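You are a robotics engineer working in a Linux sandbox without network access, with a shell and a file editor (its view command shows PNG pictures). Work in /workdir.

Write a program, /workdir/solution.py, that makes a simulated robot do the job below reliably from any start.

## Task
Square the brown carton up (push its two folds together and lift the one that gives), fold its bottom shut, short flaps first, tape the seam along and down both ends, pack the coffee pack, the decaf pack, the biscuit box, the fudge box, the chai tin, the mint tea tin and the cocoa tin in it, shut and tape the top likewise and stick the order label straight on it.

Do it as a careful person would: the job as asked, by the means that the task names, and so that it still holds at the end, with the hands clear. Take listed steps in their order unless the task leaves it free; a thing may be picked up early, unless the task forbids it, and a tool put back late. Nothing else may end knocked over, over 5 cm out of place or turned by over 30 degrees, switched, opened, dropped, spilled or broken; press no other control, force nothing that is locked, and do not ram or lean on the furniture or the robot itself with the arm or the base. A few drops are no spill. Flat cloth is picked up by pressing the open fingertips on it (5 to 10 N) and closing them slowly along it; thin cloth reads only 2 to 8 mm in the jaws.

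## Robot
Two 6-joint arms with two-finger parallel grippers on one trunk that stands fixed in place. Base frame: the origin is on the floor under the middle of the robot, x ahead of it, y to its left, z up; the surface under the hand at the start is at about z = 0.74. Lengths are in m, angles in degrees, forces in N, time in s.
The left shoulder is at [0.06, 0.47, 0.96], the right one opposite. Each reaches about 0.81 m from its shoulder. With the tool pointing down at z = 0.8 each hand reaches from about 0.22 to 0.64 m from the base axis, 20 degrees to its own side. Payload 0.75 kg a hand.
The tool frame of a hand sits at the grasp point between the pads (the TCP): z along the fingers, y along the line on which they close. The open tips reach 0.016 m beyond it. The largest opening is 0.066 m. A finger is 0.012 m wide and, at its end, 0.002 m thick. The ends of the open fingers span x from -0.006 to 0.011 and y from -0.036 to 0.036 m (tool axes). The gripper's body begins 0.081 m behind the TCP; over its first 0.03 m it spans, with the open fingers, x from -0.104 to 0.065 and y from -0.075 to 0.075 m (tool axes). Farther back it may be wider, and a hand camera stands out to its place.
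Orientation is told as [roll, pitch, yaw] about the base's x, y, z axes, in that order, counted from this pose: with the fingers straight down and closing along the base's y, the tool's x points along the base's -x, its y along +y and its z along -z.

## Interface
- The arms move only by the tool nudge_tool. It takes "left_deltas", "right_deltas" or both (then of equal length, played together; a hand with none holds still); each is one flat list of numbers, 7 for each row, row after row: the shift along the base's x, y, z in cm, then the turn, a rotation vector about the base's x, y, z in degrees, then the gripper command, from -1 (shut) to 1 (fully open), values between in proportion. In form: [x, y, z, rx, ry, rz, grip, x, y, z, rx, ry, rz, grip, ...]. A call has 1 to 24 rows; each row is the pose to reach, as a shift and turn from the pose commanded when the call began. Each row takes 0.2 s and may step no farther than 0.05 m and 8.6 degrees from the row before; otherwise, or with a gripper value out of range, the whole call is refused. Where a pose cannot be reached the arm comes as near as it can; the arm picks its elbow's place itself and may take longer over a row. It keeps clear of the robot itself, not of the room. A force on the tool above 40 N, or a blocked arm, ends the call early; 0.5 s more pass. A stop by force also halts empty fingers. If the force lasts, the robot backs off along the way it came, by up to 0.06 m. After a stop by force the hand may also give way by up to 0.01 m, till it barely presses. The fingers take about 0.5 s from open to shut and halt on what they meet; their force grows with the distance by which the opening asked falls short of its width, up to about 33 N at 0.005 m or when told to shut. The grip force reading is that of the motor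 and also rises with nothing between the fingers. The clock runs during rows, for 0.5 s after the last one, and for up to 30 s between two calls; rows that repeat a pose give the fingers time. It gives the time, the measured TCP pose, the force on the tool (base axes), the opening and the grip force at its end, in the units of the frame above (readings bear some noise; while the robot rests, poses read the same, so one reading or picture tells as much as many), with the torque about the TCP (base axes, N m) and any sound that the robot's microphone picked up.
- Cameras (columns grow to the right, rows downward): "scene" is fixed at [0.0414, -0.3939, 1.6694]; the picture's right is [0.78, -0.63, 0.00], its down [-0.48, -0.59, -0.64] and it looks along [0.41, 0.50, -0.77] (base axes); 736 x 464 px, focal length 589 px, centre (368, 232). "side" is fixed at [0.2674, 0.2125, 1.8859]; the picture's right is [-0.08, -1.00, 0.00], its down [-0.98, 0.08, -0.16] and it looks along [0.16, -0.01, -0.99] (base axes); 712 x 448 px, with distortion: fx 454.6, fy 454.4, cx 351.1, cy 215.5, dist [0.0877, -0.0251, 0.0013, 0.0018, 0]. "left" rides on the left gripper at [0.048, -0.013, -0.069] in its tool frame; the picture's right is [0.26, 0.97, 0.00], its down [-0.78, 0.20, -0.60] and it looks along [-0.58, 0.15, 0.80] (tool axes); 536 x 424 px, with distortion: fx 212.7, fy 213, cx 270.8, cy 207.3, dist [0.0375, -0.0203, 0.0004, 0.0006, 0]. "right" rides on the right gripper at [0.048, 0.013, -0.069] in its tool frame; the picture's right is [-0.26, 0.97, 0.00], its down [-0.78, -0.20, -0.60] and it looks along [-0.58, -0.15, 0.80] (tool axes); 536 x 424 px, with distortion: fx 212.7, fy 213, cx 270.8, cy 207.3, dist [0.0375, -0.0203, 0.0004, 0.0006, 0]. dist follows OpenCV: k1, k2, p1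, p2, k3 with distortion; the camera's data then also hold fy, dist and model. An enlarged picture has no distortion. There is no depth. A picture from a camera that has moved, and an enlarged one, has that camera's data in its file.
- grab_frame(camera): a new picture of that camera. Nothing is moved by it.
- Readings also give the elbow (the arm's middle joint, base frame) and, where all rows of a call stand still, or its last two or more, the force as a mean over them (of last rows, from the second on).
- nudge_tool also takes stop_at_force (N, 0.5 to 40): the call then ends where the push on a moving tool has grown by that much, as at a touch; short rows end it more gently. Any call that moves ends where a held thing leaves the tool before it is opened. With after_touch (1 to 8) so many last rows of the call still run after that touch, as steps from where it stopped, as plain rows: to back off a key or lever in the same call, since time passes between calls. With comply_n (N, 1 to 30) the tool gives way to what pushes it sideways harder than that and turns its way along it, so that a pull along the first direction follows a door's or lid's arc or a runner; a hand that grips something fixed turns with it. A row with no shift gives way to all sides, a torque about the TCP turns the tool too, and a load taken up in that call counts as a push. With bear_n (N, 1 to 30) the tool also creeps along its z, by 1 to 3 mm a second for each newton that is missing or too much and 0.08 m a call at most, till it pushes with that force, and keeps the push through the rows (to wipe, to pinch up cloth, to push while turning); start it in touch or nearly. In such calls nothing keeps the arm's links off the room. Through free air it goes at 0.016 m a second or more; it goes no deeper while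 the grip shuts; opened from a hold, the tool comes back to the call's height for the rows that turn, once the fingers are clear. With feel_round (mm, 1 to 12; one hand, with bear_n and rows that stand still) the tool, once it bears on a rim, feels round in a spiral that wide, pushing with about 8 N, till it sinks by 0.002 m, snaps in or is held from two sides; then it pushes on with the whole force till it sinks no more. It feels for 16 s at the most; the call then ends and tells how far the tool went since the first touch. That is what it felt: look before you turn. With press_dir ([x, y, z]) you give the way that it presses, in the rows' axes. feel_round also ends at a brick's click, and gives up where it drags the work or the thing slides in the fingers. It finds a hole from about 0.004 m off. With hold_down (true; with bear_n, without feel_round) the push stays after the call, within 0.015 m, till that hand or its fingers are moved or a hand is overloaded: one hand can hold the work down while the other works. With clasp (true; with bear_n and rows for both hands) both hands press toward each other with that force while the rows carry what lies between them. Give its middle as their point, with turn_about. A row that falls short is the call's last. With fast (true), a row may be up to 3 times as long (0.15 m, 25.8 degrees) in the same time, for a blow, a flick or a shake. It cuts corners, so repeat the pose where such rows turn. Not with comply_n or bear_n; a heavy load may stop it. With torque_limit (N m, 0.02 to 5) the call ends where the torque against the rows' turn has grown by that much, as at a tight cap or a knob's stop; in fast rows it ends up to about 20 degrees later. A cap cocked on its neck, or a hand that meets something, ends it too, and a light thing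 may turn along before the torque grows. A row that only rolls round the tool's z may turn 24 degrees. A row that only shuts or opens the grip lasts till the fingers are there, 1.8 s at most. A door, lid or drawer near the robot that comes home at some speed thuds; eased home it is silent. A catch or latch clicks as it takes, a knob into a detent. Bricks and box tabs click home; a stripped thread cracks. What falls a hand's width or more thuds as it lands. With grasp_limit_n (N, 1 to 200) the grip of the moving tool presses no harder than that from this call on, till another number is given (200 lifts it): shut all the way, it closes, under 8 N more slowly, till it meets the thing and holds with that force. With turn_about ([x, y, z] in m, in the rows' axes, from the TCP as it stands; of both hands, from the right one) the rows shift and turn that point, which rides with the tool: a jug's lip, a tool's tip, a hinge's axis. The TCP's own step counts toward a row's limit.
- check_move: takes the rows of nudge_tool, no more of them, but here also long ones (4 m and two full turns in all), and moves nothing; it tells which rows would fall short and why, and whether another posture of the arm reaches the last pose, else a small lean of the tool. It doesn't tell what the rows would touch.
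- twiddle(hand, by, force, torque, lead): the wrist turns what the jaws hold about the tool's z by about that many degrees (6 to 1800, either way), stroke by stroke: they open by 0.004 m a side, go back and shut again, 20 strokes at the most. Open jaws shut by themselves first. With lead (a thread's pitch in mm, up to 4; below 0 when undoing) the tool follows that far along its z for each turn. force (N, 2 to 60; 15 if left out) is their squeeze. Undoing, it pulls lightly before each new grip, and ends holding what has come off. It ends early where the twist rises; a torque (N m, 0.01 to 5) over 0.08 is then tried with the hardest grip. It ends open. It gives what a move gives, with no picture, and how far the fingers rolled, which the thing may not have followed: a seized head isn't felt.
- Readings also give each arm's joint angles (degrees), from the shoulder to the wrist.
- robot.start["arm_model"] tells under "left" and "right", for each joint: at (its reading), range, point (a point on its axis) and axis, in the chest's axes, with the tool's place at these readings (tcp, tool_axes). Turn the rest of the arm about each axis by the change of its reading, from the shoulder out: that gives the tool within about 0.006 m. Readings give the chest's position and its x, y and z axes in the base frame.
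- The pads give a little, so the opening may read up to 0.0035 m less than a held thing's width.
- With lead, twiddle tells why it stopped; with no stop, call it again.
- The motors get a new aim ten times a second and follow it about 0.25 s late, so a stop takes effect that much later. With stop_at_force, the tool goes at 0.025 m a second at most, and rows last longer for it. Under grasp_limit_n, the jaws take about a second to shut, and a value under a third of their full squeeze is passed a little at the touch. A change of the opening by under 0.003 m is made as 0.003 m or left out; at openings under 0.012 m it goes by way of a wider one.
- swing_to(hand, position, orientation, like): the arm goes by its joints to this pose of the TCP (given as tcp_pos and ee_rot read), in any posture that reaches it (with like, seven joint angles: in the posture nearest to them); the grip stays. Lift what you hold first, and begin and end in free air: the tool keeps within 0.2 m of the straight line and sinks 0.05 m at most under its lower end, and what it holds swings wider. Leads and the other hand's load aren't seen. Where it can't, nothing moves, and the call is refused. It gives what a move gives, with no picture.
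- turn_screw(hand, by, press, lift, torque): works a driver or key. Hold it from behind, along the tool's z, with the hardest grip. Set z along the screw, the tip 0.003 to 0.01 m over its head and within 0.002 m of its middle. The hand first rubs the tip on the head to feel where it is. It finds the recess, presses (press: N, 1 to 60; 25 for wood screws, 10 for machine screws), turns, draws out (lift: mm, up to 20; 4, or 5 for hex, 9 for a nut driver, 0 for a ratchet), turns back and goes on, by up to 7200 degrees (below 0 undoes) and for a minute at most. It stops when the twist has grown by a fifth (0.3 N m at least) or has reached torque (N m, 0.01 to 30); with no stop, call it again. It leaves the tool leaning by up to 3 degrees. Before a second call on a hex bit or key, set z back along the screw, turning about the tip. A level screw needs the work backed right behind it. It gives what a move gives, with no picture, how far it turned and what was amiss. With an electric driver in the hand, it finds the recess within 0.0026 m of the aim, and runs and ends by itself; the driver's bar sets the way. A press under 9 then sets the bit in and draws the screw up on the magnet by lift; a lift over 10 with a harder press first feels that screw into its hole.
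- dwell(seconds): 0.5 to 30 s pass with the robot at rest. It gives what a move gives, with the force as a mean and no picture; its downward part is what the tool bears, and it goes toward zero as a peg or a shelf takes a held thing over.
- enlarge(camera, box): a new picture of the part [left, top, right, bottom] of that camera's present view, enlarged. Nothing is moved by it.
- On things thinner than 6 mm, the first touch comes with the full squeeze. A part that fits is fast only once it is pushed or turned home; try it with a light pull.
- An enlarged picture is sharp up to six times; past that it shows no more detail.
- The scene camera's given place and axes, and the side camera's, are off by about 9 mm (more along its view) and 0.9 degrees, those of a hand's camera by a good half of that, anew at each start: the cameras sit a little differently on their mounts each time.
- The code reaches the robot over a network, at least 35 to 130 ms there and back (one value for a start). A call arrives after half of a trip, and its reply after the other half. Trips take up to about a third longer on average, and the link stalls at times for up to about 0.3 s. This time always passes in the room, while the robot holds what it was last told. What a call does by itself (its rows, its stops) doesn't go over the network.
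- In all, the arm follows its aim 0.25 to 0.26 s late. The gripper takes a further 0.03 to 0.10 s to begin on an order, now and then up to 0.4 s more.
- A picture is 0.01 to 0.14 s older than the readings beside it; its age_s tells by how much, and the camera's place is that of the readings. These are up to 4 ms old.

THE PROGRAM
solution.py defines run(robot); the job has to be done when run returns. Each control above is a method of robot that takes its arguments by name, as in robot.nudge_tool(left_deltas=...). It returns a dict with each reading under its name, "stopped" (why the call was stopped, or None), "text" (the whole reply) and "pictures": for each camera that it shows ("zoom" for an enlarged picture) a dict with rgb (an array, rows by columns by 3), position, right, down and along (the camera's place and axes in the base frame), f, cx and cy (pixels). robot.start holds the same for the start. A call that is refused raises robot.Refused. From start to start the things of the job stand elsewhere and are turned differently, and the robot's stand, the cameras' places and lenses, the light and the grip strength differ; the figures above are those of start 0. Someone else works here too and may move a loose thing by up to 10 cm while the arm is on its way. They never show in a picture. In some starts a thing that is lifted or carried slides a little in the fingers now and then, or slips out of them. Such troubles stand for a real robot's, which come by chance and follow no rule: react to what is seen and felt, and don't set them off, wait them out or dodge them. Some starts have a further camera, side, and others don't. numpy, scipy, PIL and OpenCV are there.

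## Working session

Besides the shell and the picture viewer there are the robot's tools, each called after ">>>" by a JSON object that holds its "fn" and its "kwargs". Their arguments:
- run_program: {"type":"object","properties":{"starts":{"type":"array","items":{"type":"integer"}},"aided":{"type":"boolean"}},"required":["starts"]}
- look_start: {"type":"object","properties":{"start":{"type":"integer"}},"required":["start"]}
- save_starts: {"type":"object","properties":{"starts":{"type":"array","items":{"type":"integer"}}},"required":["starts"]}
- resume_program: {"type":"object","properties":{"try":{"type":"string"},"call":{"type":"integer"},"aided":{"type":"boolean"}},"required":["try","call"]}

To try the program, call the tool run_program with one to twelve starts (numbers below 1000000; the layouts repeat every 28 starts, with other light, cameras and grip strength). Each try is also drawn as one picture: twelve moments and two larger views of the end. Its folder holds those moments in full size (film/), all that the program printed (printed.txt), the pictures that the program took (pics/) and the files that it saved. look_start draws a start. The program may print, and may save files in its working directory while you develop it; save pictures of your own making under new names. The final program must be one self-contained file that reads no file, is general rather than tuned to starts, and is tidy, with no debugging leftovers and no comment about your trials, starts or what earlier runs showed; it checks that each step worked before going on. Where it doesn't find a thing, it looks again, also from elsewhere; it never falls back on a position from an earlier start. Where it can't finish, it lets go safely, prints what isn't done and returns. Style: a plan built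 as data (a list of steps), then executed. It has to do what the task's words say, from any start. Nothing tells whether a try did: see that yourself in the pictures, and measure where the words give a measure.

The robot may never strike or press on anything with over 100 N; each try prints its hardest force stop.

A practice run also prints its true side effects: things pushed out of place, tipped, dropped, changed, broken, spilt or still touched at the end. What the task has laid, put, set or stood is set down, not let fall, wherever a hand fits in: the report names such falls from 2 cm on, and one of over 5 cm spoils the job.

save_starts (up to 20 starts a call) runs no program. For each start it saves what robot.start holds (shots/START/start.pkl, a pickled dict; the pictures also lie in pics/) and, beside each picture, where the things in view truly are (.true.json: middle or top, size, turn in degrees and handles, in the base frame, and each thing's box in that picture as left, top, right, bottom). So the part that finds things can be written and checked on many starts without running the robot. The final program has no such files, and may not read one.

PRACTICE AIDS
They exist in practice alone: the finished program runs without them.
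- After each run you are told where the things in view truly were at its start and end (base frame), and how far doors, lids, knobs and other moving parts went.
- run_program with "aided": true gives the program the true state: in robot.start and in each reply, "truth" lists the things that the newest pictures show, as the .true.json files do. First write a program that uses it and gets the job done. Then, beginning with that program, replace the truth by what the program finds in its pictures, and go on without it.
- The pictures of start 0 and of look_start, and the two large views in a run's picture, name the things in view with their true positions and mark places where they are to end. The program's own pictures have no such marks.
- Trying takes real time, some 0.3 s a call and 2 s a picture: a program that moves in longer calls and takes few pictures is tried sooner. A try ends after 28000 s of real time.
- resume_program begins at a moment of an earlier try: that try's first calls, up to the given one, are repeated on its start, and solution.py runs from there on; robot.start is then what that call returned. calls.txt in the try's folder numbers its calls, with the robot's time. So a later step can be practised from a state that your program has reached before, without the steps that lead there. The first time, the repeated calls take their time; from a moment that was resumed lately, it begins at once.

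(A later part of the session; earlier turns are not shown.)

```bash
cd /workdir; cp old/final_v4.py solution.py; cat src/rig.py
```

```text
# ---------------------------------------------------------------- moving

ROW_TIME, MOST_ROWS, ROW_LIMIT = 0.2, 24, vec(0.049, 8.5)
JOINT_SWEEP = vec(1, 1, 1, 0.6, 0.6, 0.55)  # how much each joint moves the hand, by comparison
EASY_RANGE = np.array([[-90, 110], [-60, 62], [50, 160], [-165, 165], [15, 118], [-168, 168]], float)
FELL_SHORT = r" hand out of reach.*?row (\d+).*?short by ([\d.]+) m and ([\d.]+) degrees"


class Failed(Exception):
    """A step can't be done."""


class Overload(Failed):
    """A move was stopped by force; it has the rows that are left, {arm: [(pose, grip, force), ...]}."""

    def __init__(self, why, rows):
        super().__init__(why)
        self.rows = rows


class Rig:
    """Moves the two arms along paths of absolute poses."""

    def __init__(self, robot, obstacles):
        self.robot, self.obstacles = robot, obstacles
        self.left, self.right = Arm("left", robot.start), Arm("right", robot.start)
        self.arms = [self.left, self.right]
        self.reply, self.sounds, self.deadline = robot.start, [], math.inf

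    def take(self, reply):
        """Takes in the readings and sounds of a reply; fails if the call was stopped."""
        self.reply = reply
        self.sounds += [sound for line in reply["text"].splitlines() if line.startswith("heard:") for sound in line[6:].replace(",", " ").split()]
        for arm in self.arms:
            arm.read(reply)
        if reply.get("stopped"):
            for arm in self.arms:
                arm.aim, arm.sent, arm.sense, arm.load = arm.pose, arm.told, np.zeros(6), np.zeros(3)
            raise Failed(reply["stopped"])

    def allow(self, seconds):
        """Sets how long the arms may go on with what comes next."""
        self.deadline = self.reply["time"] + seconds

    def other(self, arm):
        return self.arms[arm is self.left]

    def wait(self, seconds):
        self.take(self.robot.dwell(seconds=seconds))

    def steps_for(self, rows, touching):
        """Turns {arm: [(pose, grip, force), ...]} into steps that the robot takes: (the row's number, {arm: the pose to command})."""
        orders, steps = {}, []
        for arm, own in rows.items():
            q, orders[arm] = arm.posture(arm.aim if arm in touching else arm.pose, arm.joints), [arm.sent]
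            for pose, _, force in own:
                order, q = arm.order(pose, force, q)
                orders[arm].append(order)
        for k in range(len(own)):
            n = math.ceil(max((np.array(o[k].gap(o[k + 1])) / ROW_LIMIT).max() for o in orders.values()) + 1e-9)
            steps += [(k, {arm: o[k].toward(o[k + 1], (i + 1) / n) for arm, o in orders.items()}) for i in range(n)]
        return steps

    def play(self, rows, touching=(), **options):
        """Plays {arm: [(pose, grip, force), ...]}, all of one length. A call ends at a step that falls short; if by little, the next goes on."""
        def note(k, orders):
            for arm, own in rows.items():
                arm.sent, (arm.aim, arm.grip, arm.load) = orders[arm], own[k]

        steps, lost = self.steps_for(rows, touching), np.zeros(2)
        while steps:
            batch, deltas = steps[:math.ceil(len(steps) / math.ceil(len(steps) / MOST_ROWS))], {}
            for (arm, own), (k, orders) in product(rows.items(), batch):
                numbers = *(100 * (orders[arm].p - arm.sent.p)), *turn_of(orders[arm].R @ arm.sent.R.T), own[k][1]
                deltas.setdefault(arm.name + "_deltas", []).extend(map(float, numbers))
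            note(*batch[-1])
            try:
                self.take(self.robot.nudge_tool(**deltas, **options))
            except Failed as stop:
                row = re.search(r"row (\d+).*force on the tool", str(stop))
                if not row:
                    raise
                k = batch[max(int(row[1]) - 2, 0)][0]
                raise Overload(str(stop), {arm: own[k:] for arm, own in rows.items()})
            short = {arm: vec(*found.groups()) for arm in rows if (found := re.search(arm.name + FELL_SHORT, self.reply["text"]))}
            played = int(min((row for row, _, _ in short.values()), default=len(batch)))
            note(*batch[played - 1])
            steps, lost = steps[played:], lost + sum(by[1:] for by in short.values())
            if np.any(lost > (0.012, 4)):
                for arm in short:
                    arm.aim, arm.sent, arm.sag, arm.load = arm.pose, arm.told, np.zeros(6), np.zeros(3)
                raise Failed("a pose was out of reach")
        for arm in rows:
            if arm not in touching:
                arm.learn_sag()

    def follow(self, paths, speed=0.2, spin=40.0, grips=None, loads=None, hold=0, tries=3, **options):
        """Moves arms in step through {arm: [pose, ...]}, at so many m/s and degrees/s at most.

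        `grips` and `loads` give an arm's gripper command and the force with which it is to push, for all of its poses or for each.
        The joints' friction adds to the force that is read, so a push that is stopped by force goes on more gently.
        """
        rows = {arm: [] for arm in paths}
        legs = max(len(p) for p in paths.values())
        filled = lambda first, rest: [first] + list(rest) + [rest[-1]] * (legs - len(rest))
        way = {arm: filled(arm.aim, p) for arm, p in paths.items()}
        load = {arm: filled(arm.load, np.atleast_2d((loads or {}).get(arm, np.zeros(3)))) for arm in paths}
        for k in range(legs):
            gaps = np.array([[*way[arm][k].gap(way[arm][k + 1]), norm(load[arm][k + 1] - load[arm][k])] for arm in paths])
            n = max(1, math.ceil((gaps / vec(speed, spin, 15.0)).max() / ROW_TIME - 1e-6))
            for arm in paths:
                grip = np.broadcast_to((grips or {}).get(arm, arm.grip), legs)[k]
                rows[arm] += [(way[arm][k].toward(way[arm][k + 1], t), grip, (1 - t) * load[arm][k] + t * load[arm][k + 1])
                              for t in np.arange(1, n + 1) / n]
        for r in rows.values():
            r += [r[-1]] * hold
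        pushing = {arm: [(arm.aim, arm.grip, arm.load)] for arm in self.arms if arm.load.any()}
        try:
            self.play(rows, **options)
        except Overload as stop:
            if tries == 1 or not any(own[0][2].any() for own in stop.rows.values()):
                raise
            poses, grips, forces = ({arm: [row[k] for row in own] for arm, own in {**pushing, **stop.rows}.items()} for k in range(3))
            self.follow(poses, min(speed, 0.06), spin, grips, {arm: 0.85 * np.array(own) for arm, own in forces.items()},
                        tries=tries - 1, **{**options, "touching": list(poses)})

    def move(self, arm, *poses, grip=None, load=None, **options):
        self.follow({arm: poses}, grips={} if grip is None else {arm: grip}, loads={} if load is None else {arm: load}, **options)

    def push(self, arm, *poses, speed=0.05, **options):
        """A move in touch with something."""
        self.move(arm, *poses, speed=speed, touching=[arm], **options)

    def settle(self, *arms, within=0.0015):
        """Trims free arms onto their aims."""
        for _ in range(3):
            off = [arm for arm in arms if norm(arm.aim.p - arm.pose.p) > within]
            if off:
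                self.follow({arm: [arm.aim] for arm in off})

    def grip(self, arm, width, hold=3, **options):
        """Opens or shuts the jaws where they are; gives the opening that they reach."""
        self.push(arm, arm.aim, grip=jaws(width), load=arm.load, hold=hold, **options)
        return arm.opening

    def clearance(self, arm, opening, blocks=None):
        """A function that gives the free room round an arm at some joint angles, or at a pose.

        That is for the bare arm among some blocks, or else for the arm and its load among all there is.
        """
        other = self.other(arm)
        others, radii = (np.zeros((0, 3)), np.zeros(0)) if blocks else other.balls(other.joints + other.offsets, other.opening)
        at, axes, half = (np.array(part) for part in zip(*[(pose.p, pose.R, np.array(size) / 2) for pose, size in blocks or self.obstacles()]))

        def room(q):
            points, own = arm.balls(arm.postures(q)[0][0] if isinstance(q, Pose) else q, opening, not blocks)
            beyond = np.abs((points - at[:, None]) @ axes) - half[:, None]
            apart = np.linalg.norm(np.maximum(beyond, 0), axis=2) + np.minimum(beyond.max(2), 0)
            between = np.linalg.norm(points - others[:, None], axis=2) - radii[:, None] - 0.01
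            return (np.vstack([apart, between]) - own).min()
        return room

    def route(self, arm, pose, opening, margin=0.025):
        """Joint angles along a free way to a pose, straight in the joint angles but for a detour or two; nothing if there is none."""
        room = self.clearance(arm, opening)
        first, last = arm.posture(arm.aim, arm.joints) + arm.offsets, arm.postures(pose)[0][0]
        ends = [(q, room(q) - 0.002) for q in (first, last)]
        steps = lambda a, b, size: np.linspace(a, b, 1 + math.ceil(np.abs((b - a) * JOINT_SWEEP).max() / size + 1e-6))[1:]
        needed = lambda q: min(margin, *[spare + 0.0008 * max(0, np.abs((q - end) * JOINT_SWEEP).max() - 3) for end, spare in ends])
        free = lambda a, b: all(room(q) > needed(q) for size in (12, 2.5) for q in steps(a, b, size))
        is_open = lambda q: (arm.chain(q)[1] - arm.shoulder) @ heading(-arm.side * q[0]) > 0.14 and room(q) > margin
        length = lambda way: np.linalg.norm(np.diff(way, axis=0) * JOINT_SWEEP, axis=1).sum()
        dice = np.random.default_rng(0)
        detour = lambda t, spread: np.clip(first + t * (last - first) + dice.normal(0, spread, 6) * vec(1, 1, 1, 1.3, 1.3, 2), *EASY_RANGE.T)
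        ways = [[first, last]] + sorted(([first, detour(dice.random(), dice.uniform(5, 30)), last] for _ in range(300)), key=length)
        ways += sorted(([first, detour(0.1, 20), detour(0.9, 20), last] for _ in range(600)), key=length)
        for way in ways:
            if all(map(is_open, way[1:-1])) and all(free(a, b) for a, b in zip(way, way[1:])):
                return np.vstack([first] + [steps(a, b, 1) for a, b in zip(way, way[1:])])
        return None

    def travel(self, paths, grip=None, speed=0.22, spin=40.0):
        """Takes arms clear of everything to the first poses of {arm: [pose, ...]}, and straight on through the others.

        The grip is for empty hands.
        """
        if self.reply["time"] > self.deadline:
            raise Failed("it takes too long")
        opening = lambda arm: max(arm.opening, 0.033 * (1 + (-1 if grip is None else grip)))
        ways = {arm: self.route(arm, path[0], opening(arm)) for arm, path in paths.items()}
        blocked = [arm for arm in ways if ways[arm] is None]
        if len(blocked) == len(ways):
            raise Failed("the %s hand has no free way" % blocked[0].name)
        ways = {arm: paced(arm, way, 0.9 * ROW_TIME * vec(speed, spin)) for arm, way in ways.items() if arm not in blocked}
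        if blocked or (len(ways) == 2 and meet(ways)):
            for arm in sorted(paths, key=lambda arm: arm in blocked):
                self.travel({arm: paths[arm]}, grip, speed, spin)
        else:
            self.follow({arm: [arm.chain(q)[2] for q in way[:-1]] + list(paths[arm]) for arm, way in ways.items()},
                        speed, spin, {arm: grip for arm in ways if grip is not None and not arm.holds})

    def vantage(self, arm, target, eyes):
        """The handiest pose that has an arm's camera look at a target from one of some places, the first ones by choice."""
        room, options = self.clearance(arm, 0.066), []
        for rank, eye in enumerate(eyes):
            for roll in range(0, 360, 20):
                axes = tool_axes(target - eye, heading(roll)) @ rot(Y, 12)
                pose = Pose(eye - axes @ vec(0.048, -0.013 * arm.side, -0.069), axes)
                q, slack = arm.postures(pose)[0][0], arm.slack(pose)
                if slack > 3:
                    options.append((25 * rank + norm((q - arm.joints) * JOINT_SWEEP) / 2 - 2 * min(slack, 15), pose))
        for _, pose in sorted(options, key=lambda option: option[0]):
            if room(pose) > 0.03:
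                return pose
        return None

    def look(self, arm):
        view = View(self.robot.grab_frame(camera=arm.name)["pictures"][arm.name], arm)
        if arm.grey is not None:
            view.balance(arm.grey)
            view.clear = arm.clear
        return view


def gap_to(blocks, points):
    """How near some points come to some blocks."""
    return min(np.linalg.norm(np.maximum(np.abs(pose.inv() @ np.array(points)) - np.array(size) / 2, 0), axis=1).min() for pose, size in blocks)


def paced(arm, way, most):
    """Thins out the joint angles of a way, so that each step moves and turns the tool by about so much."""
    poses = [arm.chain(q)[2] for q in way]
    sizes = np.maximum([(np.array(a.gap(b)) / most).max() for a, b in zip(poses, poses[1:])], np.abs(np.diff(way, axis=0)).max(1) / 12)
    done = np.r_[0, np.cumsum(sizes)]
    return np.column_stack([np.interp(np.linspace(0, done[-1], math.ceil(done[-1] + 1e-6) + 1)[1:], done, joint) for joint in way.T])


def meet(ways):
    """Whether two arms come near each other when they go their ways in step."""
    for k in range(max(map(len, ways.values()))):
        (a, ra), (b, rb) = (arm.balls(way[min(k, len(way) - 1)], 0.066) for arm, way in ways.items())
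        if (np.linalg.norm(a[:, None] - b, axis=2) - ra[:, None] - rb).min() < 0.03:
            return True
    return False
```

```bash
cd /workdir; sed -n 150,213p src/dev.py; cat src/plan.py; cat src/tape.py
```

```text
wrapm(Eyes,'set_down',lambda j,r,a,*b,**k:st('set down',a.name[0]))
_share=taped_share
def taped_share(views,*a):
    r=_share(views,*a); print('   taped share %.2f'%r); keep(views,'tape'); return r
def label_line(job):
    tr=D['truth'].get('order label'); return tr and 'label at%s yaw %.1f tilt %d'%(ints(1000*(job.carton.top.inv()@vec(*tr['centre']))),wrap(tr['yaw']+90-job.carton.state[2],180),tr['tilt'])
wrapm(Labeller,'is_labelled',lambda j,r:print('   labelled',r,label_line(j),box_line()))
wrapm(Labeller,'has_label',lambda j,r:print('   has label',r,'q%.2f'%D['q']))
_play=Rig.play
def _play2(self,rows,touching=(),**o):
    n=D.get('trace')
    if not n or not touching or not D.get('trace_on',lambda:True)(): return _play(self,rows,touching,**o)
    for k in range(0,len(next(iter(rows.values()))),n):
        _play(self,{a:r[k:k+n] for a,r in rows.items()},touching,**o); self.robot.grab_frame('scene'); b=true_box()
        s='   t=%.1f'%now()
        for a in touching: s+=' %s tip%s e%s F%s'%(a.name[0],ints(1000*(a.pose@vec(0.0025,0,0.016))),ints(1000*(a.pose.p-a.aim.p)),ints(a.felt()))
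        print(s,b and 'box%s x%s phi%.0f %s'%(ints(1000*b[0].p),ints(100*b[0].R[:,0]),b[1],' '.join('%s%s=%d'%(k[0],k[-1],v) for k,v in b[2].items() if abs(v)>2)))
        if D.get('snaps'): snap('scene',None,D['job'].carton.pose.p,0.4)
Rig.play=_play2
def _push_line(self,r,*a,**k):
    if D.get('tips') and D['step']==D['tips']: print('     t=%.1f'%now(),*['%s%s F%s'%(a.name[0],ints(1000*(a.pose@vec(0.0025,-0.033*(a.opening>0.03),0.016))),ints(a.felt())) for a in self.arms],'%.1f'%(1000*norm(self.left.pose@vec(0.0025,0,0.016)-self.right.pose@vec(0.0025,-0.033,0.016))))
wrapm(Rig,'follow',_push_line)
wrapm(Job,'recover',lambda j,r:(D.update(recovered=True),print('   recovered t=%.0f'%now())))
def run(robot):
    job=D['job']=Job(Spy(robot)); first=restore(job); t0=time.time(); first=globals().get('FIRST') or first
    def failed(e):
        st('FAILED'); snap('scene',None,job.carton.pose.p if job.carton.pose else vec(0.4,0,0.8),0.6); job.carton.pose and print('   ',box_line())
        if 'views' in D: keep(D['views'],'fail')
        D['fails']=D.get('fails',0)+1
        if D['fails']>MOST_FAILS: print('quit:',e); raise Quit()
    def logged(i,j,step,check=False):
        def f(job,*a):
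            if D.get('skip',0)>j and not check: return
            D['skip']=0; D['step']=(i,j)
            if STOP and (i,j)>=STOP: save(job,(i,j)); print('STEP %d.%d stop t=%.1f'%(i,j,now())); snap('scene','end',job.carton.pose.p); raise Quit()
            save(job,(i,j))
            if not check: print('STEP %d.%d %s %s t=%.1f'%(i,j,step.__name__,a[0] if a else '',now()))
            try: r=step(job,*a)
            except Failed as e: failed(e); raise
            except Exception: print(traceback.format_exc()); raise
            if check and not r:
                print('STEP %d.%d check false t=%.1f'%(i,j,now()))
                if not D.get('recovered'): failed('check')
            D['recovered']=False
            return r
        return f
    try:
        D['skip']=first[1]
        if 'experiment' in globals(): return experiment(job)
        for i,(name,steps,check) in enumerate(PLAN):
            own=lambda j,s,c=False:(logged(i,j,getattr(Job,s[0].__name__),c),*s[1:])
            if i>=first[0] and not do_stage(job,name,[own(j,s) for j,s in enumerate(steps)],own(len(steps),check,True)): print('NOT DONE',name); job.let_go(); break
        else:
            print('ALL DONE t=%.0f real %.0f'%(now(),time.time()-t0)); save(job,(len(PLAN),0)); snap('scene','end',job.carton.pose.p)
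    except Quit: pass
    except Exception: print(traceback.format_exc())
_play5=Rig.play
def _play6(self,rows,touching=(),**o):
    name=D.get('good'); job=D['job']; a=next(iter(rows))
    if not name or len(rows)>1 or not any(norm((r[0].p-job.carton.pose.p)[:2])<0.12 and r[0].p[2]<0.95 for r in rows[a]): return _play5(self,rows,touching,**o)
    for k in range(0,len(rows[a]),2):
        _play5(self,{a:rows[a][k:k+2]},touching or [a],**o); self.robot.grab_frame(a.name); T=job.carton.top.inv()
        print('   t=%.1f tcp%s e%s o%.0f F%s'%(now(),ints(1000*(T@a.pose.p)),ints(1000*T.R@(a.pose.p-a.aim.p)),1000*a.opening,ints(T.R@a.felt())),good_line(job,job.goods[name]))
Rig.play=_play6
# ---------------------------------------------------------------- the plan


class Job(Labeller):
    def let_go(self):
        """Draws the hands back from whatever they are at, and sets down what they still hold."""
        rig = self.rig
        for arm in self.arms:
            if arm.holds and arm.holds is not self.label and rig.grip(arm, 0, hold=9) < 0.01:
                arm.holds.on_table = arm.holds.has_fallen = True
                arm.holds.arrange(place_of(arm.pose @ arm.in_hand))
                arm.carry()
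            if not arm.holds:
                rig.grip(arm, max(0.04, arm.opening), grasp_limit_n=200)
            room, pose = rig.clearance(arm, arm.opening), arm.aim
            ways = [[pose.back(0.05).shifted(0.03 * Z)], [pose.shifted(0.06 * Z)], [pose.back(0.04)], [pose.shifted(0.1 * Z), pose.shifted(0.2 * Z)],
                    [pose.shifted(0.025 * X + 0.01 * Z), pose.shifted(0.03 * X + 0.08 * Z)]]
            way = max((way for way in ways if ease(arm, way) and not arm.must_flip(way[0])), default=[pose],
                      key=lambda way: min(room(way[-1]), 0.02) + min(room(pose.toward(way[0], 0.5)), 0.01))
            rig.move(arm, *way, speed=0.1)
        for arm in self.arms:
            if arm.holds in self.goods.values():
                self.put_aside(arm)
        if not self.gun.on_table:
            self.put_gun()

    def recover(self):
        self.let_go()
        if self.gun.has_fallen:
            self.seek(self.gun)
        if self.carton.pose:
            self.watch()
        if self.gun.has_fallen and self.gun.gap(SPOT) < WORK_RADIUS:
            self.put_gun()


SHUT_AND_TAPE = [(Job.fold_long,), (Job.take_gun,), (Job.tape,), (Job.put_gun,)]
GUN_BACK = ("see that the gun is back in its place", [(Job.put_gun,)], (Job.is_gun_back,))
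# stages: what is to be done, the steps that do it, and the check that tells whether it is
PLAN = [
    ("find the things", [(Job.survey,)], (Job.are_found,)),
    ("make room for the carton", [(Job.make_room,)], (Job.has_room,)),
    ("square the carton up", [(Job.free_folds,), (Job.square,)], (Job.is_square,)),
    ("stand it up", [(Job.stand_up,)], (Job.is_standing,)),
    ("fold the bottom's short flaps", [(Job.shift, 90, 0.02), (Job.fold_short, 150, (45, 0))], (Job.are_folded, SHORT, 70)),
    ("shut and tape the bottom", [(Job.shift, -18, 0.02), *SHUT_AND_TAPE], (Job.is_taped,)),
    GUN_BACK,
    ("turn the carton over", [(Job.turn_over,)], (Job.is_open_side_up,)),
    *[("pack the " + name, [(Job.watch,), (Job.shift, PACKING_YAW, 0.003), (Job.make_way, name), (Job.pack, name)], (Job.is_packed, name))
      for name in SLOTS],
    ("fold the top's short flaps", [(Job.watch,), (Job.shift, -68, 0.003), (Job.fold_short, 122, (32, 8))], (Job.are_folded, SHORT, 55)),
    ("fold a long flap over them", [(Job.trap_short,)], (Job.are_folded, LONG[:1], 25)),
    ("shut and tape the top", [(Job.shift, -18, 0.003), *SHUT_AND_TAPE], (Job.is_taped,)),
    ("take the label", [(Job.take_label,)], (Job.has_label,)),
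    ("stick it on", [(Job.lay_label,), (Job.smooth_label,)], (Job.is_labelled,)),
    GUN_BACK,
]
TRIES, PATIENCE = 5, 450  # how often a stage is tried, and for how many seconds each time


def do_stage(job, name, steps, check):
    """Does a stage's steps till its check is passed; after a mishap, the check tells whether they are still needed."""
    call = lambda step, *arguments: step(job, *arguments)
    for job.attempt in range(TRIES):
        job.rig.allow(PATIENCE)
        try:
            if job.attempt:
                job.recover()
                if call(*check):
                    return True
            for step in steps:
                call(*step)
            if call(*check):
                return True
            print("%s: it didn't work" % name)
        except Exception as trouble:
            print("%s: %s" % (name, trouble))
    return False


def run(robot):
    job = Job(robot)
    for done, stage in enumerate(PLAN):
        if not do_stage(job, *stage):
            print("Not done: " + "; ".join(name for name, _, _ in PLAN[done:]))
            job.rig.allow(PATIENCE)
            try:
                job.let_go()
            except Exception as trouble:
                print("letting go: %s" % trouble)
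            return
    print("Done.")
# ---------------------------------------------------------------- the job: taping

GUN_HANDLE = vec(-0.052, -0.017, 0.029)
GUN_GRIP = Pose(GUN_HANDLE, tool_axes(lean(48, 0), -Y))
ROLLER = 0.012  # its radius
TAIL = 0.043  # how far the tape goes down each end


class HeldGun(Thing):
    """The gun in a hand; its state is how far it has slid and turned in the fingers."""

    def __init__(self, gun, arm):
        super().__init__(gun.name, gun.parts, gun.blocks)
        self.gun, self.arm = gun, arm
        self.arrange(np.zeros(6))

    def arrange(self, state):
        self.state = np.array(state, float)
        self.arm.carry(self.gun, GUN_GRIP.inv() @ Pose(GUN_HANDLE + state[:3], from_turn(state[3:])) @ Pose(-GUN_HANDLE))
        self.pose = self.arm.pose @ self.arm.in_hand

    def hand_for(self, top, x, z, pitch):
        """The tool pose that has the gun upright over the seam, nose down by a pitch, with its roller at x, z."""
        return top @ Pose((x, 0, z), rot(Y, pitch) @ rot(X, 90)) @ Pose(-self.gun.contact) @ self.arm.in_hand.inv()


class Taper(Folder):
    """Works the tape gun."""

    is_strip_whole = False

    def ways_to_gun(self, pose):
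        """The hand's poses, by height, over its pose at the lying gun, as they are or a little askew or ahead: (score, poses)."""
        is_there = self.right.aim.is_near(pose, 0.12, 30)
        for twist, ahead in product(range(-12, 13, 2), (0, 0.005, 0.01, 0.015)):
            over = lambda height, low=pose.turned(Z, twist).shifted(ahead * X): low.shifted(height * Z)
            cost = abs(twist) / 5 + ahead / 0.008 + 10 * (is_there and self.right.must_flip(over(0)))
            yield less(ease(self.right, [over(0.09), over(0)], enough=4), cost), over

    def over_gun(self, pose):
        return best_of(self.ways_to_gun(pose), "reach the gun")

    def can_take_gun(self):
        """Whether the hand gets at the lying gun's handle, and the gun lies clear of the carton."""
        pose, room = self.gun.pose @ GUN_GRIP, self.rig.clearance(self.right, 0.052, self.obstacles(self.gun)[1:])
        return any(score is not None and room(over(0)) > 0.003 for score, over in self.ways_to_gun(pose))

    def drag_gun(self):
        """Takes the gun by its handle in whatever way the hand gets at it, and draws it toward its place."""
        rig, right, gun = self.rig, self.right, self.gun

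        def ways():
            """The gun's free ways, with what they cost: it turns early or late, wholly or in part, and goes over what it can't go round."""
            blocks, miss, t = self.obstacles(gun)[1:], wrap(self.gun_home - gun.state), np.linspace(0, 1, 9)
            for share, late, lift in product((1, 0.7, 0.4), (1, 2, 0.5), (0.003, 0.085)):
                places = gun.state + miss * np.column_stack([t ** (1 / late), t ** (1 / late), share * t ** late])
                way = [Pose(vec(x, y, TABLE + lift), rot(Z, yaw)) for x, y, yaw in places]
                gaps = [min(gap_to(blocks, [pose @ ball[:3]]) - ball[3] for ball in gun.balls) for pose in way]
                if min(gaps) > min(0.005, gaps[0] - 0.004):
                    yield 8 * (1 - share) + 60 * lift - min(np.mean(gaps), 0.04) / 0.02, [gun.pose, *way, way[-1].shifted(-lift * Z)]

        def plan():
            options, room = [], rig.clearance(right, 0.052, self.obstacles(gun)[1:])
            for (cost, way), back, tilt, roll in product(ways(), (0, 0.04, 0.08), (48, 25, 0, -20), (1, -1)):
                grip = Pose(GUN_HANDLE - back * X, tool_axes(lean(tilt, 0), roll * Y))
                hand = [(way[0] @ grip).shifted(0.06 * Z)] + [pose @ grip for pose in way] + [(way[-1] @ grip).shifted(0.07 * Z)]
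                if ease(right, hand) and (back == 0 or way[1].p[2] < TABLE + 0.01):
                    options.append((less(ease(right, hand, room, 6), cost + back / 0.02), (grip, hand)))
            grip, hand = best_of(options, "reach the gun")
            return {right: hand[:1]}, (grip, hand)

        grip, (_, _, *hand, away) = self.approach(gun, plan)
        rig.move(right, (gun.pose @ grip).shifted(0.03 * Z), gun.pose @ grip, grip=jaws(0.052), speed=0.08)
        self.grip_gun()
        rig.push(right, *hand[1:], spin=20)
        rig.grip(right, 0.052)
        rig.move(right, away, grip=1)
        gun.arrange(place_of(hand[-1] @ grip.inv()))
        self.find(gun)

    def grip_gun(self):
        if not 0.017 < self.rig.grip(self.right, 0, hold=4, grasp_limit_n=200) < 0.027:
            raise Failed("the gun's handle isn't between the fingers")

    def lay_gun(self):
        """Takes the gun, which has come to stand on its roller, by the top of its roll and tips it back onto its side."""
        rig, right, gun = self.rig, self.right, self.gun

        def way(grip):
            ground, first = Pose(vec(*gun.state[:2], TABLE), rot(Z, gun.state[2])), gun.pose @ grip
            tipped = [first.turned(ground.R[:, 0], -angle, ground @ (0.025 * Y)).shifted(ground.R @ vec(0, -0.0008 * angle, 0.004)) for angle in (0, 30, 62)]
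            return [first.back(0.06), first, *tipped, tipped[-1].back(0.07)]

        def plan():
            room = rig.clearance(right, 0.066, self.obstacles(gun))
            grips = [Pose((0.036, 0.0085, 0.029), tool_axes(rot(Z, tilt) @ -Y, roll * Z)).back(0.044) for tilt, roll in product((0, 20, -20, 40), (1, -1))]
            grip = best_of([(ease(right, way(grip), room), grip) for grip in grips], "lay the gun on its side")
            return {right: way(grip)[:1]}, grip

        _, first, *tipped, away = way(self.approach(gun, plan))
        rig.move(right, first, speed=0.08)
        if not 0.04 < rig.grip(right, 0, hold=4, grasp_limit_n=200) < 0.06:
            raise Failed("the gun's roll isn't between the fingers")
        rig.push(right, *tipped, spin=25)
        rig.grip(right, 0.066)
        rig.push(right, away)
        gun.rest("flat")
        self.find(gun)
        if gun.stance != "flat":
            raise Failed("the gun doesn't tip over")

    def take_gun(self):
        rig, right, gun = self.rig, self.right, self.gun
        if gun.stance != "flat":
            self.lay_gun()
        for _ in range(3):
            if not (self.is_gun_back() or self.can_take_gun()):
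                self.drag_gun()
        over = lambda height: self.over_gun(gun.pose @ GUN_GRIP)(height)
        self.approach(gun, lambda: ({right: [over(0.09), over(0.05)]}, None))
        rig.move(right, over(0.03), grip=jaws(0.052), speed=0.1)
        rig.move(right, over(0.0), speed=0.08)
        self.grip_gun()
        self.held, gun.on_table, gun.has_fallen = HeldGun(gun, right), False, False
        rig.push(right, right.aim.shifted(0.08 * Z), speed=0.1)
        self.check_gun()

    def sees_gun(self):
        """Looks how far the gun has slid and swung in the fingers; false if that can't be made out."""
        views, held, fits = [self.rig.look(self.right)], self.held, []
        known = held.state
        for slide in (0, 0.008, -0.008, 0.016):
            for swing in (0, 7, -7, -14):
                held.arrange(known + vec(slide, 0, 0, 0, swing, 0))
                fits.append((refine(views, held, (0.01, 0.001, 0.005, 1.5, 8, 2)), held.state))
        fit, state = max(fits, key=lambda fit: fit[0])
        held.arrange(state if fit > 0.5 else known)
        return fit > 0.5

    def check_gun(self):
        if not self.sees_gun():
            raise Failed("the gun isn't in the hand as it should be")

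    def put_gun(self):
        """Lays the gun back where it was found."""
        rig, right, gun = self.rig, self.right, self.gun
        over = lambda height: self.over_gun(gun.pose @ Pose(-self.held.state[0] * X) @ GUN_GRIP)(height)
        for _ in range(3):
            if self.is_gun_back():
                return
            if gun.on_table:
                self.take_gun()
            gun.arrange(self.gun_home)
            rig.travel({right: [over(0.06)]}, speed=0.15, spin=30)
            gun.has_fallen = not self.sees_gun()
            rig.move(right, over(0.018), speed=0.1)
            rig.settle(right, within=0.003)
            self.set_down(right, over(0.002), 0.052)
            rig.move(right, right.aim.shifted(0.07 * Z), grip=1)
            if not self.confirm(gun, [rig.look(right)]):
                self.find(gun)
        raise Failed("the gun isn't back in its place")

    def is_gun_back(self):
        gun = self.gun
        return gun.on_table and not gun.has_fallen and np.all(np.abs(wrap(gun.state - self.gun_home)) < (0.03, 0.025, 18))

    def roll(self, way, normal=Z, force=0.0, trim=0.0):
        """Rolls the gun through points (x, z, pitch) on a face of the carton, steering it onto the middle and, on a wall, to its height.

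        The load is trimmed by up to so many newtons to keep up the force.
        """
        rig, left, right, top = self.rig, self.left, self.right, self.carton.top
        for point in way:
            push = -(force + self.extra) * top.R @ normal
            rig.follow({right: [self.held.hand_for(top, *point).shifted(top.R @ self.veer)], left: [self.holding]}, speed=0.06, spin=25,
                       touching=self.arms, loads={right: push, left: -16 * Z - 0.3 * push * vec(1, 1, 0)})
            self.extra = np.clip(self.extra + 0.5 * (force - right.felt() @ top.R @ normal), -0.4 * trim, trim)
            miss = (top.inv() @ right.pose @ right.contact - point[1] * Z) * vec(0, 1, abs(normal[0]))
            self.veer = np.clip(self.veer - 0.6 * miss, -0.012, 0.012)

    def ease_off(self, point):
        self.extra, self.veer = 0.0, np.zeros(3)
        self.roll([point])

    def hop(self, *way):
        """Takes the gun through the air to its next face."""
        self.extra, self.veer = 0.0, np.zeros(3)
        self.rig.move(self.right, *[self.held.hand_for(self.carton.top, *point) for point in way], speed=0.08, spin=25)
        self.check_gun()
        self.rig.move(self.right, self.held.hand_for(self.carton.top, *way[-1]))
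        self.rig.settle(self.right, within=0.003)

    def tape(self):
        """Runs the tape up the far end, along the seam and down the near end, and cuts it there."""
        rig, left, right, top = self.rig, self.left, self.right, self.carton.top
        wall, along = LENGTH / 2 + BOARD + ROLLER, lambda *xs: [(x, ROLLER + BOARD / 2, np.interp(x, [-0.115, 0.115], [35, 60])) for x in xs]
        rig.travel({right: [self.held.hand_for(top, wall + 0.03, 0.0, 72)]}, speed=0.15, spin=30)
        self.hop((wall + 0.02, 0.008 - TAIL, 78))
        rig.sounds, self.is_strip_whole = [], False
        for force in (1, 2, 4, 6.5, 9, 9, 10.5, 12):
            self.roll([(wall, 0.004 - TAIL, 78)], X, force)
            if "rip" in rig.sounds:
                break
            self.check_gun()
        else:
            self.ease_off((wall + 0.02, 0.004 - TAIL, 78))
            raise Failed("the tape doesn't take on the far end")
        self.roll([(wall, 0.006 - TAIL, 78), (wall, -0.024, 78), (wall, -0.008, 76)], X, max(force, 9))
        self.ease_off((wall + 0.002, -0.004, 74))
        self.hop((wall + 0.002, 0.022, 68), (0.112, 0.022, 60))
        self.roll(along(0.11, 0.11, 0.085, 0.06, 0.04), Z, 9, 6)
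        self.holding = top @ fingertip(vec(-0.02, 0.062, 0), tool_axes(lean(45, -90), -X))
        rig.move(left, left.aim.shifted(0.02 * Z), self.holding.shifted(0.03 * Z + 0.02 * top.R[:, 1]), self.holding.shifted(0.012 * Z), speed=0.1)
        self.roll(along(0.04, 0.01, -0.02, -0.05, -0.08, -0.104), Z, 9, 6)
        self.ease_off((-0.116, 0.018, 34))
        self.hop((-wall - 0.012, 0.018, 29), (-wall - 0.012, -0.014, 24))
        self.roll([(-wall, z, pitch) for z, pitch in ((-0.014, 24), (-0.016, 24), (-0.028, 26), (0.005 - TAIL, 28))], -X, 7, 2)
        self.is_strip_whole = "snap" not in rig.sounds
        is_cut = lambda: rig.sounds[-1] == "snap"
        for pitch, force in ((36, 4), (42, 4), (48, 4), (53, 5), (58, 6.5), (63, 8), (66, 9.5), (66, 11)):
            if not is_cut():
                self.roll([(-wall, 0.012 - TAIL, pitch)], -X, force)
        self.ease_off((-wall - 0.03, -TAIL, 50))
        rig.move(right, self.held.hand_for(top, -wall - 0.03, 0.04, 50), speed=0.1)
        if not is_cut():
            raise Failed("the tape isn't cut")
        rig.move(left, left.aim.shifted(0.02 * Z), left.aim.back(0.08).shifted(0.03 * Z))
        self.stand_back(left)

    def is_taped(self):
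        """Whether the upper flaps lie shut, with one strip of tape along the seam and down both ends."""
        views, top = self.watch(), self.carton.top
        if not (self.is_strip_whole and self.are_folded(LONG, 77)) or taped_share(views, top, SEAM) < 0.85:
            return False
        for end in (1, -1):
            line = [(end * (LENGTH / 2 + BOARD), 0, z) for z in np.linspace(-0.012, -0.03, 7)]
            pose = self.rig.vantage(self.right, top @ line[3], [top @ vec(end * x, -y, z) for x, y, z in
                                                                ((0.25, 0.06, 0.12), (0.22, 0.1, 0.1), (0.2, 0.1, 0.16), (0.19, 0.15, 0.2))])
            if pose:
                self.rig.travel({self.right: [pose, pose]})
                views = [self.rig.look(self.right)]
            if taped_share(views, top, line) < 0.6:
                return False
        return True
```

```bash
cd /workdir; diff old/src_0920/core.py src/core.py; diff old/src_0920/rig.py src/rig.py; ls runs | tail -20; sed -n 140,200p runs/215_start92/calls.txt | cut -c1-150
```

```text
219a220,223
>     def must_flip(self, pose):
>         """Whether a joint would have to go round the other way to get from here to a pose."""
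>         return np.abs(self.postures(pose)[0][0] - self.joints).max() > 140
> 
5a6
> FELL_SHORT = r" hand out of reach.*?row (\d+).*?short by ([\d.]+) m and ([\d.]+) degrees"
30c31
<         """Takes in the readings and sounds of a reply; fails if the call was cut short."""
---
>         """Takes in the readings and sounds of a reply; fails if the call was stopped."""
35,37c36
<         short = np.array(re.findall(r"short by ([\d.]+) m and ([\d.]+) degrees", reply["text"]), float).reshape(-1, 2)
<         stopped = reply.get("stopped") or ("a pose was out of reach" if np.any(short > (0.012, 4)) else None)
<         if stopped:
---
>         if reply.get("stopped"):
40c39
<             raise Failed(stopped)
---
>             raise Failed(reply["stopped"])
52,54c51,53
<     def play(self, rows, touching=(), **options):
<         """Plays {arm: [(pose, grip, force), ...]}, all of one length."""
<         orders = {}
---
>     def steps_for(self, rows, touching):
>         """Turns {arm: [(pose, grip, force), ...]} into steps that the robot takes: (the row's number, {arm: the pose to command})."""
>         orders, steps = {}, []
60d58
<         steps = []
63,66c61,66
<             steps += [(k, (i + 1) / n) for i in range(n)]
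<         size = math.ceil(len(steps) / math.ceil(len(steps) / MOST_ROWS))
<         for first in range(0, len(steps), size):
<             args = dict(options)
---
>             steps += [(k, {arm: o[k].toward(o[k + 1], (i + 1) / n) for arm, o in orders.items()}) for i in range(n)]
>         return steps
> 
>     def play(self, rows, touching=(), **options):
>         """Plays {arm: [(pose, grip, force), ...]}, all of one length. A call ends at a step that falls short; if by little, the next goes on."""
>         def note(k, orders):
68,72c68,76
<                 numbers = args[arm.name + "_deltas"] = []
<                 for k, share in steps[first:first + size]:
<                     order = orders[arm][k].toward(orders[arm][k + 1], share)
<                     numbers += map(float, [*(100 * (order.p - arm.sent.p)), *turn_of(order.R @ arm.sent.R.T), own[k][1]])
<                 arm.sent, (arm.aim, arm.grip, arm.load) = order, own[k]
---
>                 arm.sent, (arm.aim, arm.grip, arm.load) = orders[arm], own[k]
> 
>         steps, lost = self.steps_for(rows, touching), np.zeros(2)
>         while steps:
>             batch, deltas = steps[:math.ceil(len(steps) / math.ceil(len(steps) / MOST_ROWS))], {}
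>             for (arm, own), (k, orders) in product(rows.items(), batch):
>                 numbers = *(100 * (orders[arm].p - arm.sent.p)), *turn_of(orders[arm].R @ arm.sent.R.T), own[k][1]
>                 deltas.setdefault(arm.name + "_deltas", []).extend(map(float, numbers))
>             note(*batch[-1])
74c78
<                 self.take(self.robot.nudge_tool(**args))
---
>                 self.take(self.robot.nudge_tool(**deltas, **options))
79c83
<                 k = steps[first + max(int(row[1]) - 2, 0)][0]
---
>                 k = batch[max(int(row[1]) - 2, 0)][0]
80a85,92
>             short = {arm: vec(*found.groups()) for arm in rows if (found := re.search(arm.name + FELL_SHORT, self.reply["text"]))}
>             played = int(min((row for row, _, _ in short.values()), default=len(batch)))
>             note(*batch[played - 1])
>             steps, lost = steps[played:], lost + sum(by[1:] for by in short.values())
>             if np.any(lost > (0.012, 4)):
>                 for arm in short:
>                     arm.aim, arm.sent, arm.sag, arm.load = arm.pose, arm.told, np.zeros(6), np.zeros(3)
>                 raise Failed("a pose was out of reach")
214_start86
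214_start87
214_start88
214_start89
214_start90
214_start91
215_start100
215_start101
215_start102
215_start110
215_start92
215_start93
215_start94
215_start95
215_start96
215_start97
215_start98
215_start99
216_start0
217_start0
140 253.8 s grab_frame
141 257.1 s nudge_tool
142 257.2 s grab_frame
143 257.3 s grab_frame
144 260.3 s nudge_tool
145 261.3 s nudge_tool
146 261.4 s grab_frame
147 261.5 s grab_frame
148 262.9 s nudge_tool
149 263.7 s nudge_tool
150 266.7 s nudge_tool
151 270.1 s nudge_tool
152 273.7 s nudge_tool
153 275.9 s nudge_tool
154 280.3 s nudge_tool
155 280.4 s grab_frame
156 283.6 s nudge_tool
157 283.7 s grab_frame
158 289.0 s nudge_tool
159 289.8 s nudge_tool
160 289.9 s grab_frame
161 291.0 s nudge_tool
162 291.1 s grab_frame
163 292.1 s nudge_tool
164 292.2 s grab_frame
165 292.3 s enlarge
166 293.9 s nudge_tool
167 295.3 s nudge_tool
168 296.7 s nudge_tool
169 297.9 s nudge_tool
170 301.8 s nudge_tool
171 301.8 s grab_frame
172 305.9 s nudge_tool
173 306.0 s grab_frame
174 306.1 s grab_frame
175 309.4 s nudge_tool
176 309.5 s grab_frame
177 309.6 s grab_frame
178 313.4 s nudge_tool
179 313.6 s grab_frame
180 313.7 s grab_frame
181 317.0 s nudge_tool
182 317.1 s grab_frame
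183 317.2 s grab_frame
184 320.6 s nudge_tool
185 321.3 s nudge_tool
186 321.4 s grab_frame
187 321.5 s grab_frame
188 323.0 s nudge_tool
189 323.8 s nudge_tool
190 326.8 s nudge_tool
191 330.0 s nudge_tool
192 333.6 s nudge_tool
193 335.5 s nudge_tool
194 340.0 s nudge_tool
195 340.1 s grab_frame
196 343.3 s nudge_tool
197 343.4 s grab_frame
198 348.6 s nudge_tool
199 349.3 s nudge_tool
200 349.4 s grab_frame
```

```bash
cd /workdir; sed -n 1,80p src/dev.py; cat runs/215_start92/printed.txt | cut -c1-220 | tail -60
```

```text
# ================================================================ DEV
import time, pickle, builtins, os, glob, traceback
from PIL import Image
np.set_printoptions(precision=4, suppress=True, linewidth=200)
_log = open('log.txt', 'w')
def print(*a, **k):
    builtins.print(*a, **k, file=_log); _log.flush()
def ints(v): return '(' + ','.join(str(int(round(float(x)))) for x in v) + ')'
class Quit(BaseException): pass
D = dict(truth={}, n=0, job=None, verbose=False)
def now(): return D['job'].rig.reply.get('time', -1)
def st(tag='', who='lr'):
    s = '   %s t=%.1f' % (tag, now())
    for a in D['job'].arms:
        if a.name[0] in who: s += ' | %s p%s e%s r%.1f F%s o%.1f' % (a.name[0], ints(1000*a.pose.p), ints(1000*(a.pose.p - a.aim.p)), a.pose.gap(a.aim)[1], ints(a.force), 1000*a.opening)
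    print(s)
class Spy:
    def __init__(self, robot): self.robot, self.start, self.Refused = robot, robot.start, robot.Refused
    def __getattr__(self, k): return getattr(self.robot, k)
    def grab_frame(self, camera):
        r = self.robot.grab_frame(camera=camera); D['truth'] = {t['name']: t for t in r.get('truth') or []}; D.setdefault('all', {}).update(D['truth']); D['shot'] = r
        return r
def snap(cam='scene', name=None, at=None, size=0.45):
    robot = D['job'].rig.robot; r = robot.grab_frame(cam); p = r['pictures'][cam]
    if at is not None:
        v = View(p); c = v.project(at)[0]; h = size / 2 * v.K[0, 0] / norm(v.pose.p - at); H, W = v.rgb.shape[:2]
        p = robot.enlarge(camera=cam, box=[int(b) for b in (max(0, c[0] - h * 1.5), max(0, c[1] - h), min(W, c[0] + h * 1.5), min(H, c[1] + h))])['pictures']['zoom']
    Image.fromarray(p['rgb']).save('%s.png' % (name or 's%04d' % now()))
def true_box(T=None):
    from scipy.optimize import least_squares
    T={k.replace('brown carton ',''):t for k,t in (T or D['truth']).items() if 'pivot' in t}
    if len(T)<2: return None
    phi=[t['now'] if k!='back wall' else 180-t['now'] for k,t in T.items() if 'wall' in k]
    def model(phi):
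        c,s=math.cos(math.radians(phi)),math.sin(math.radians(phi)); u=vec(-c,s,0); n=vec(s,c,0); m={}
        for e,sg in (('bottom',-1),('top',1)):
            m['front %s flap'%e]=(-0.085*u+vec(0,-0.00175,0.051*sg),-sg*X); m['back %s flap'%e]=(0.085*u+vec(0,0.00175,0.051*sg),sg*X)
            m['right %s flap'%e]=(-0.12*X-0.00175*n+0.047*sg*Z,sg*u); m['left %s flap'%e]=(0.12*X+0.00175*n+0.047*sg*Z,-sg*u)
        m['right wall']=(-0.12*X-0.085*u,-Z); m['back wall']=(-0.12*X+0.085*u,-Z); m['left wall']=(0.12*X+0.085*u,-Z)
        return m
    def res(x):
        P=Pose(x[:3],from_turn(x[3:6])); m=model(x[6])
        return np.concatenate([np.r_[P@m[k][0]-t['pivot'],0.05*(P.R@m[k][1]-t['axis'])] for k,t in T.items()]+[[(x[6]-p)*0.01 for p in phi],[(x[6]-90)*1e-5]])
    best=None
    for r in ([70,70,70],[0,0,0],[170,0,0],[0,170,0],[0,0,170],[120,120,0]):
        b=least_squares(res,np.r_[0.45,0,0.85,r,90]); best=b if best is None or b.cost<best.cost else best
        if best.cost<1e-5: break
    x=best.x
    return Pose(x[:3],from_turn(x[3:6])),x[6],{k.replace(' bottom flap','B').replace(' top flap','T'):round(t['now']) for k,t in T.items() if 'flap' in k}
def box_line(T=None):
    c=D['job'].carton; b=true_box(T); s='est %s y%.0f sh%.0f U%s'%(ints(1000*c.pose.p),c.state[2],c.state[3],ints(c.state[8:]))
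    if b:
        B,phi,fl=b; hd=lambda P: math.degrees(math.atan2(P.R[1,0],P.R[0,0]))
        s+=' | err%s %.1f up%s phi%.0f '%(ints(1000*(c.pose.p-B.p)),wrap(hd(c.pose)-hd(B),180),ints(10*B.R[:,2]),phi)+' '.join(sorted('%s%s=%d'%(k[0],k[-1],v) for k,v in fl.items() if abs(v)>2))
    return s
def thing_line(t):
    tr=next((v for k,v in D.get('all',{}).items() if k.endswith(t.name)),None)
    if t.pose is None: return t.name[:4]+' none'
    return '%s%s'%(t.name[:4]+('' if t.stance=='flat' else '['+t.stance+']'),ints([*(1000*(t.state[:2]-tr['centre'][:2])),wrap(t.state[2]-tr['yaw'],t.period)])+('T%d'%tr['tilt'] if tr.get('tilt',0)>3 else '') if tr else '?')
def keep(views, tag):
    D['n'] += 1
    job=D['job']
    pickle.dump(dict(views=[dict(jpg=cv2.imencode('.png',v.rgb)[1],pose=(v.pose.p,v.pose.R),K=v.K,dist=v.dist,arm=v.arm.name,grey=v.arm.grey,clear=np.packbits(v.clear),tool=(v.arm.pose.p,v.arm.pose.R)) for v in views],
        carton=(job.carton.state,job.carton.lying),things={t.name:t.state for t in job.things},truth=D.get('all'),fresh=D['truth']),open('v%04d_%s.pkl'%(now(),tag),'wb'))
def wrapm(cls, name, after=None, before=None):
    if not hasattr(cls,name): return
    f=getattr(cls,name)
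    def g(self,*a,**k):
        if before: before(self,*a,**k)
        r=f(self,*a,**k)
        if after: after(self,r,*a,**k)
        return r
    g.__name__=name; setattr(cls,name,g)
_refine,_match=refine,match
def refine(views,thing,*a,**k):
    r=_refine(views,thing,*a,**k); D['q']=r; D['views']=views; return r
def match(views,thing,*a,**k):
    before=thing.state; r=_match(views,thing,*a,**k); D['m']=r; D['views']=views; D['moved']=thing.state-before; return r
_look=Rig.look
def _look2(self,arm):
```

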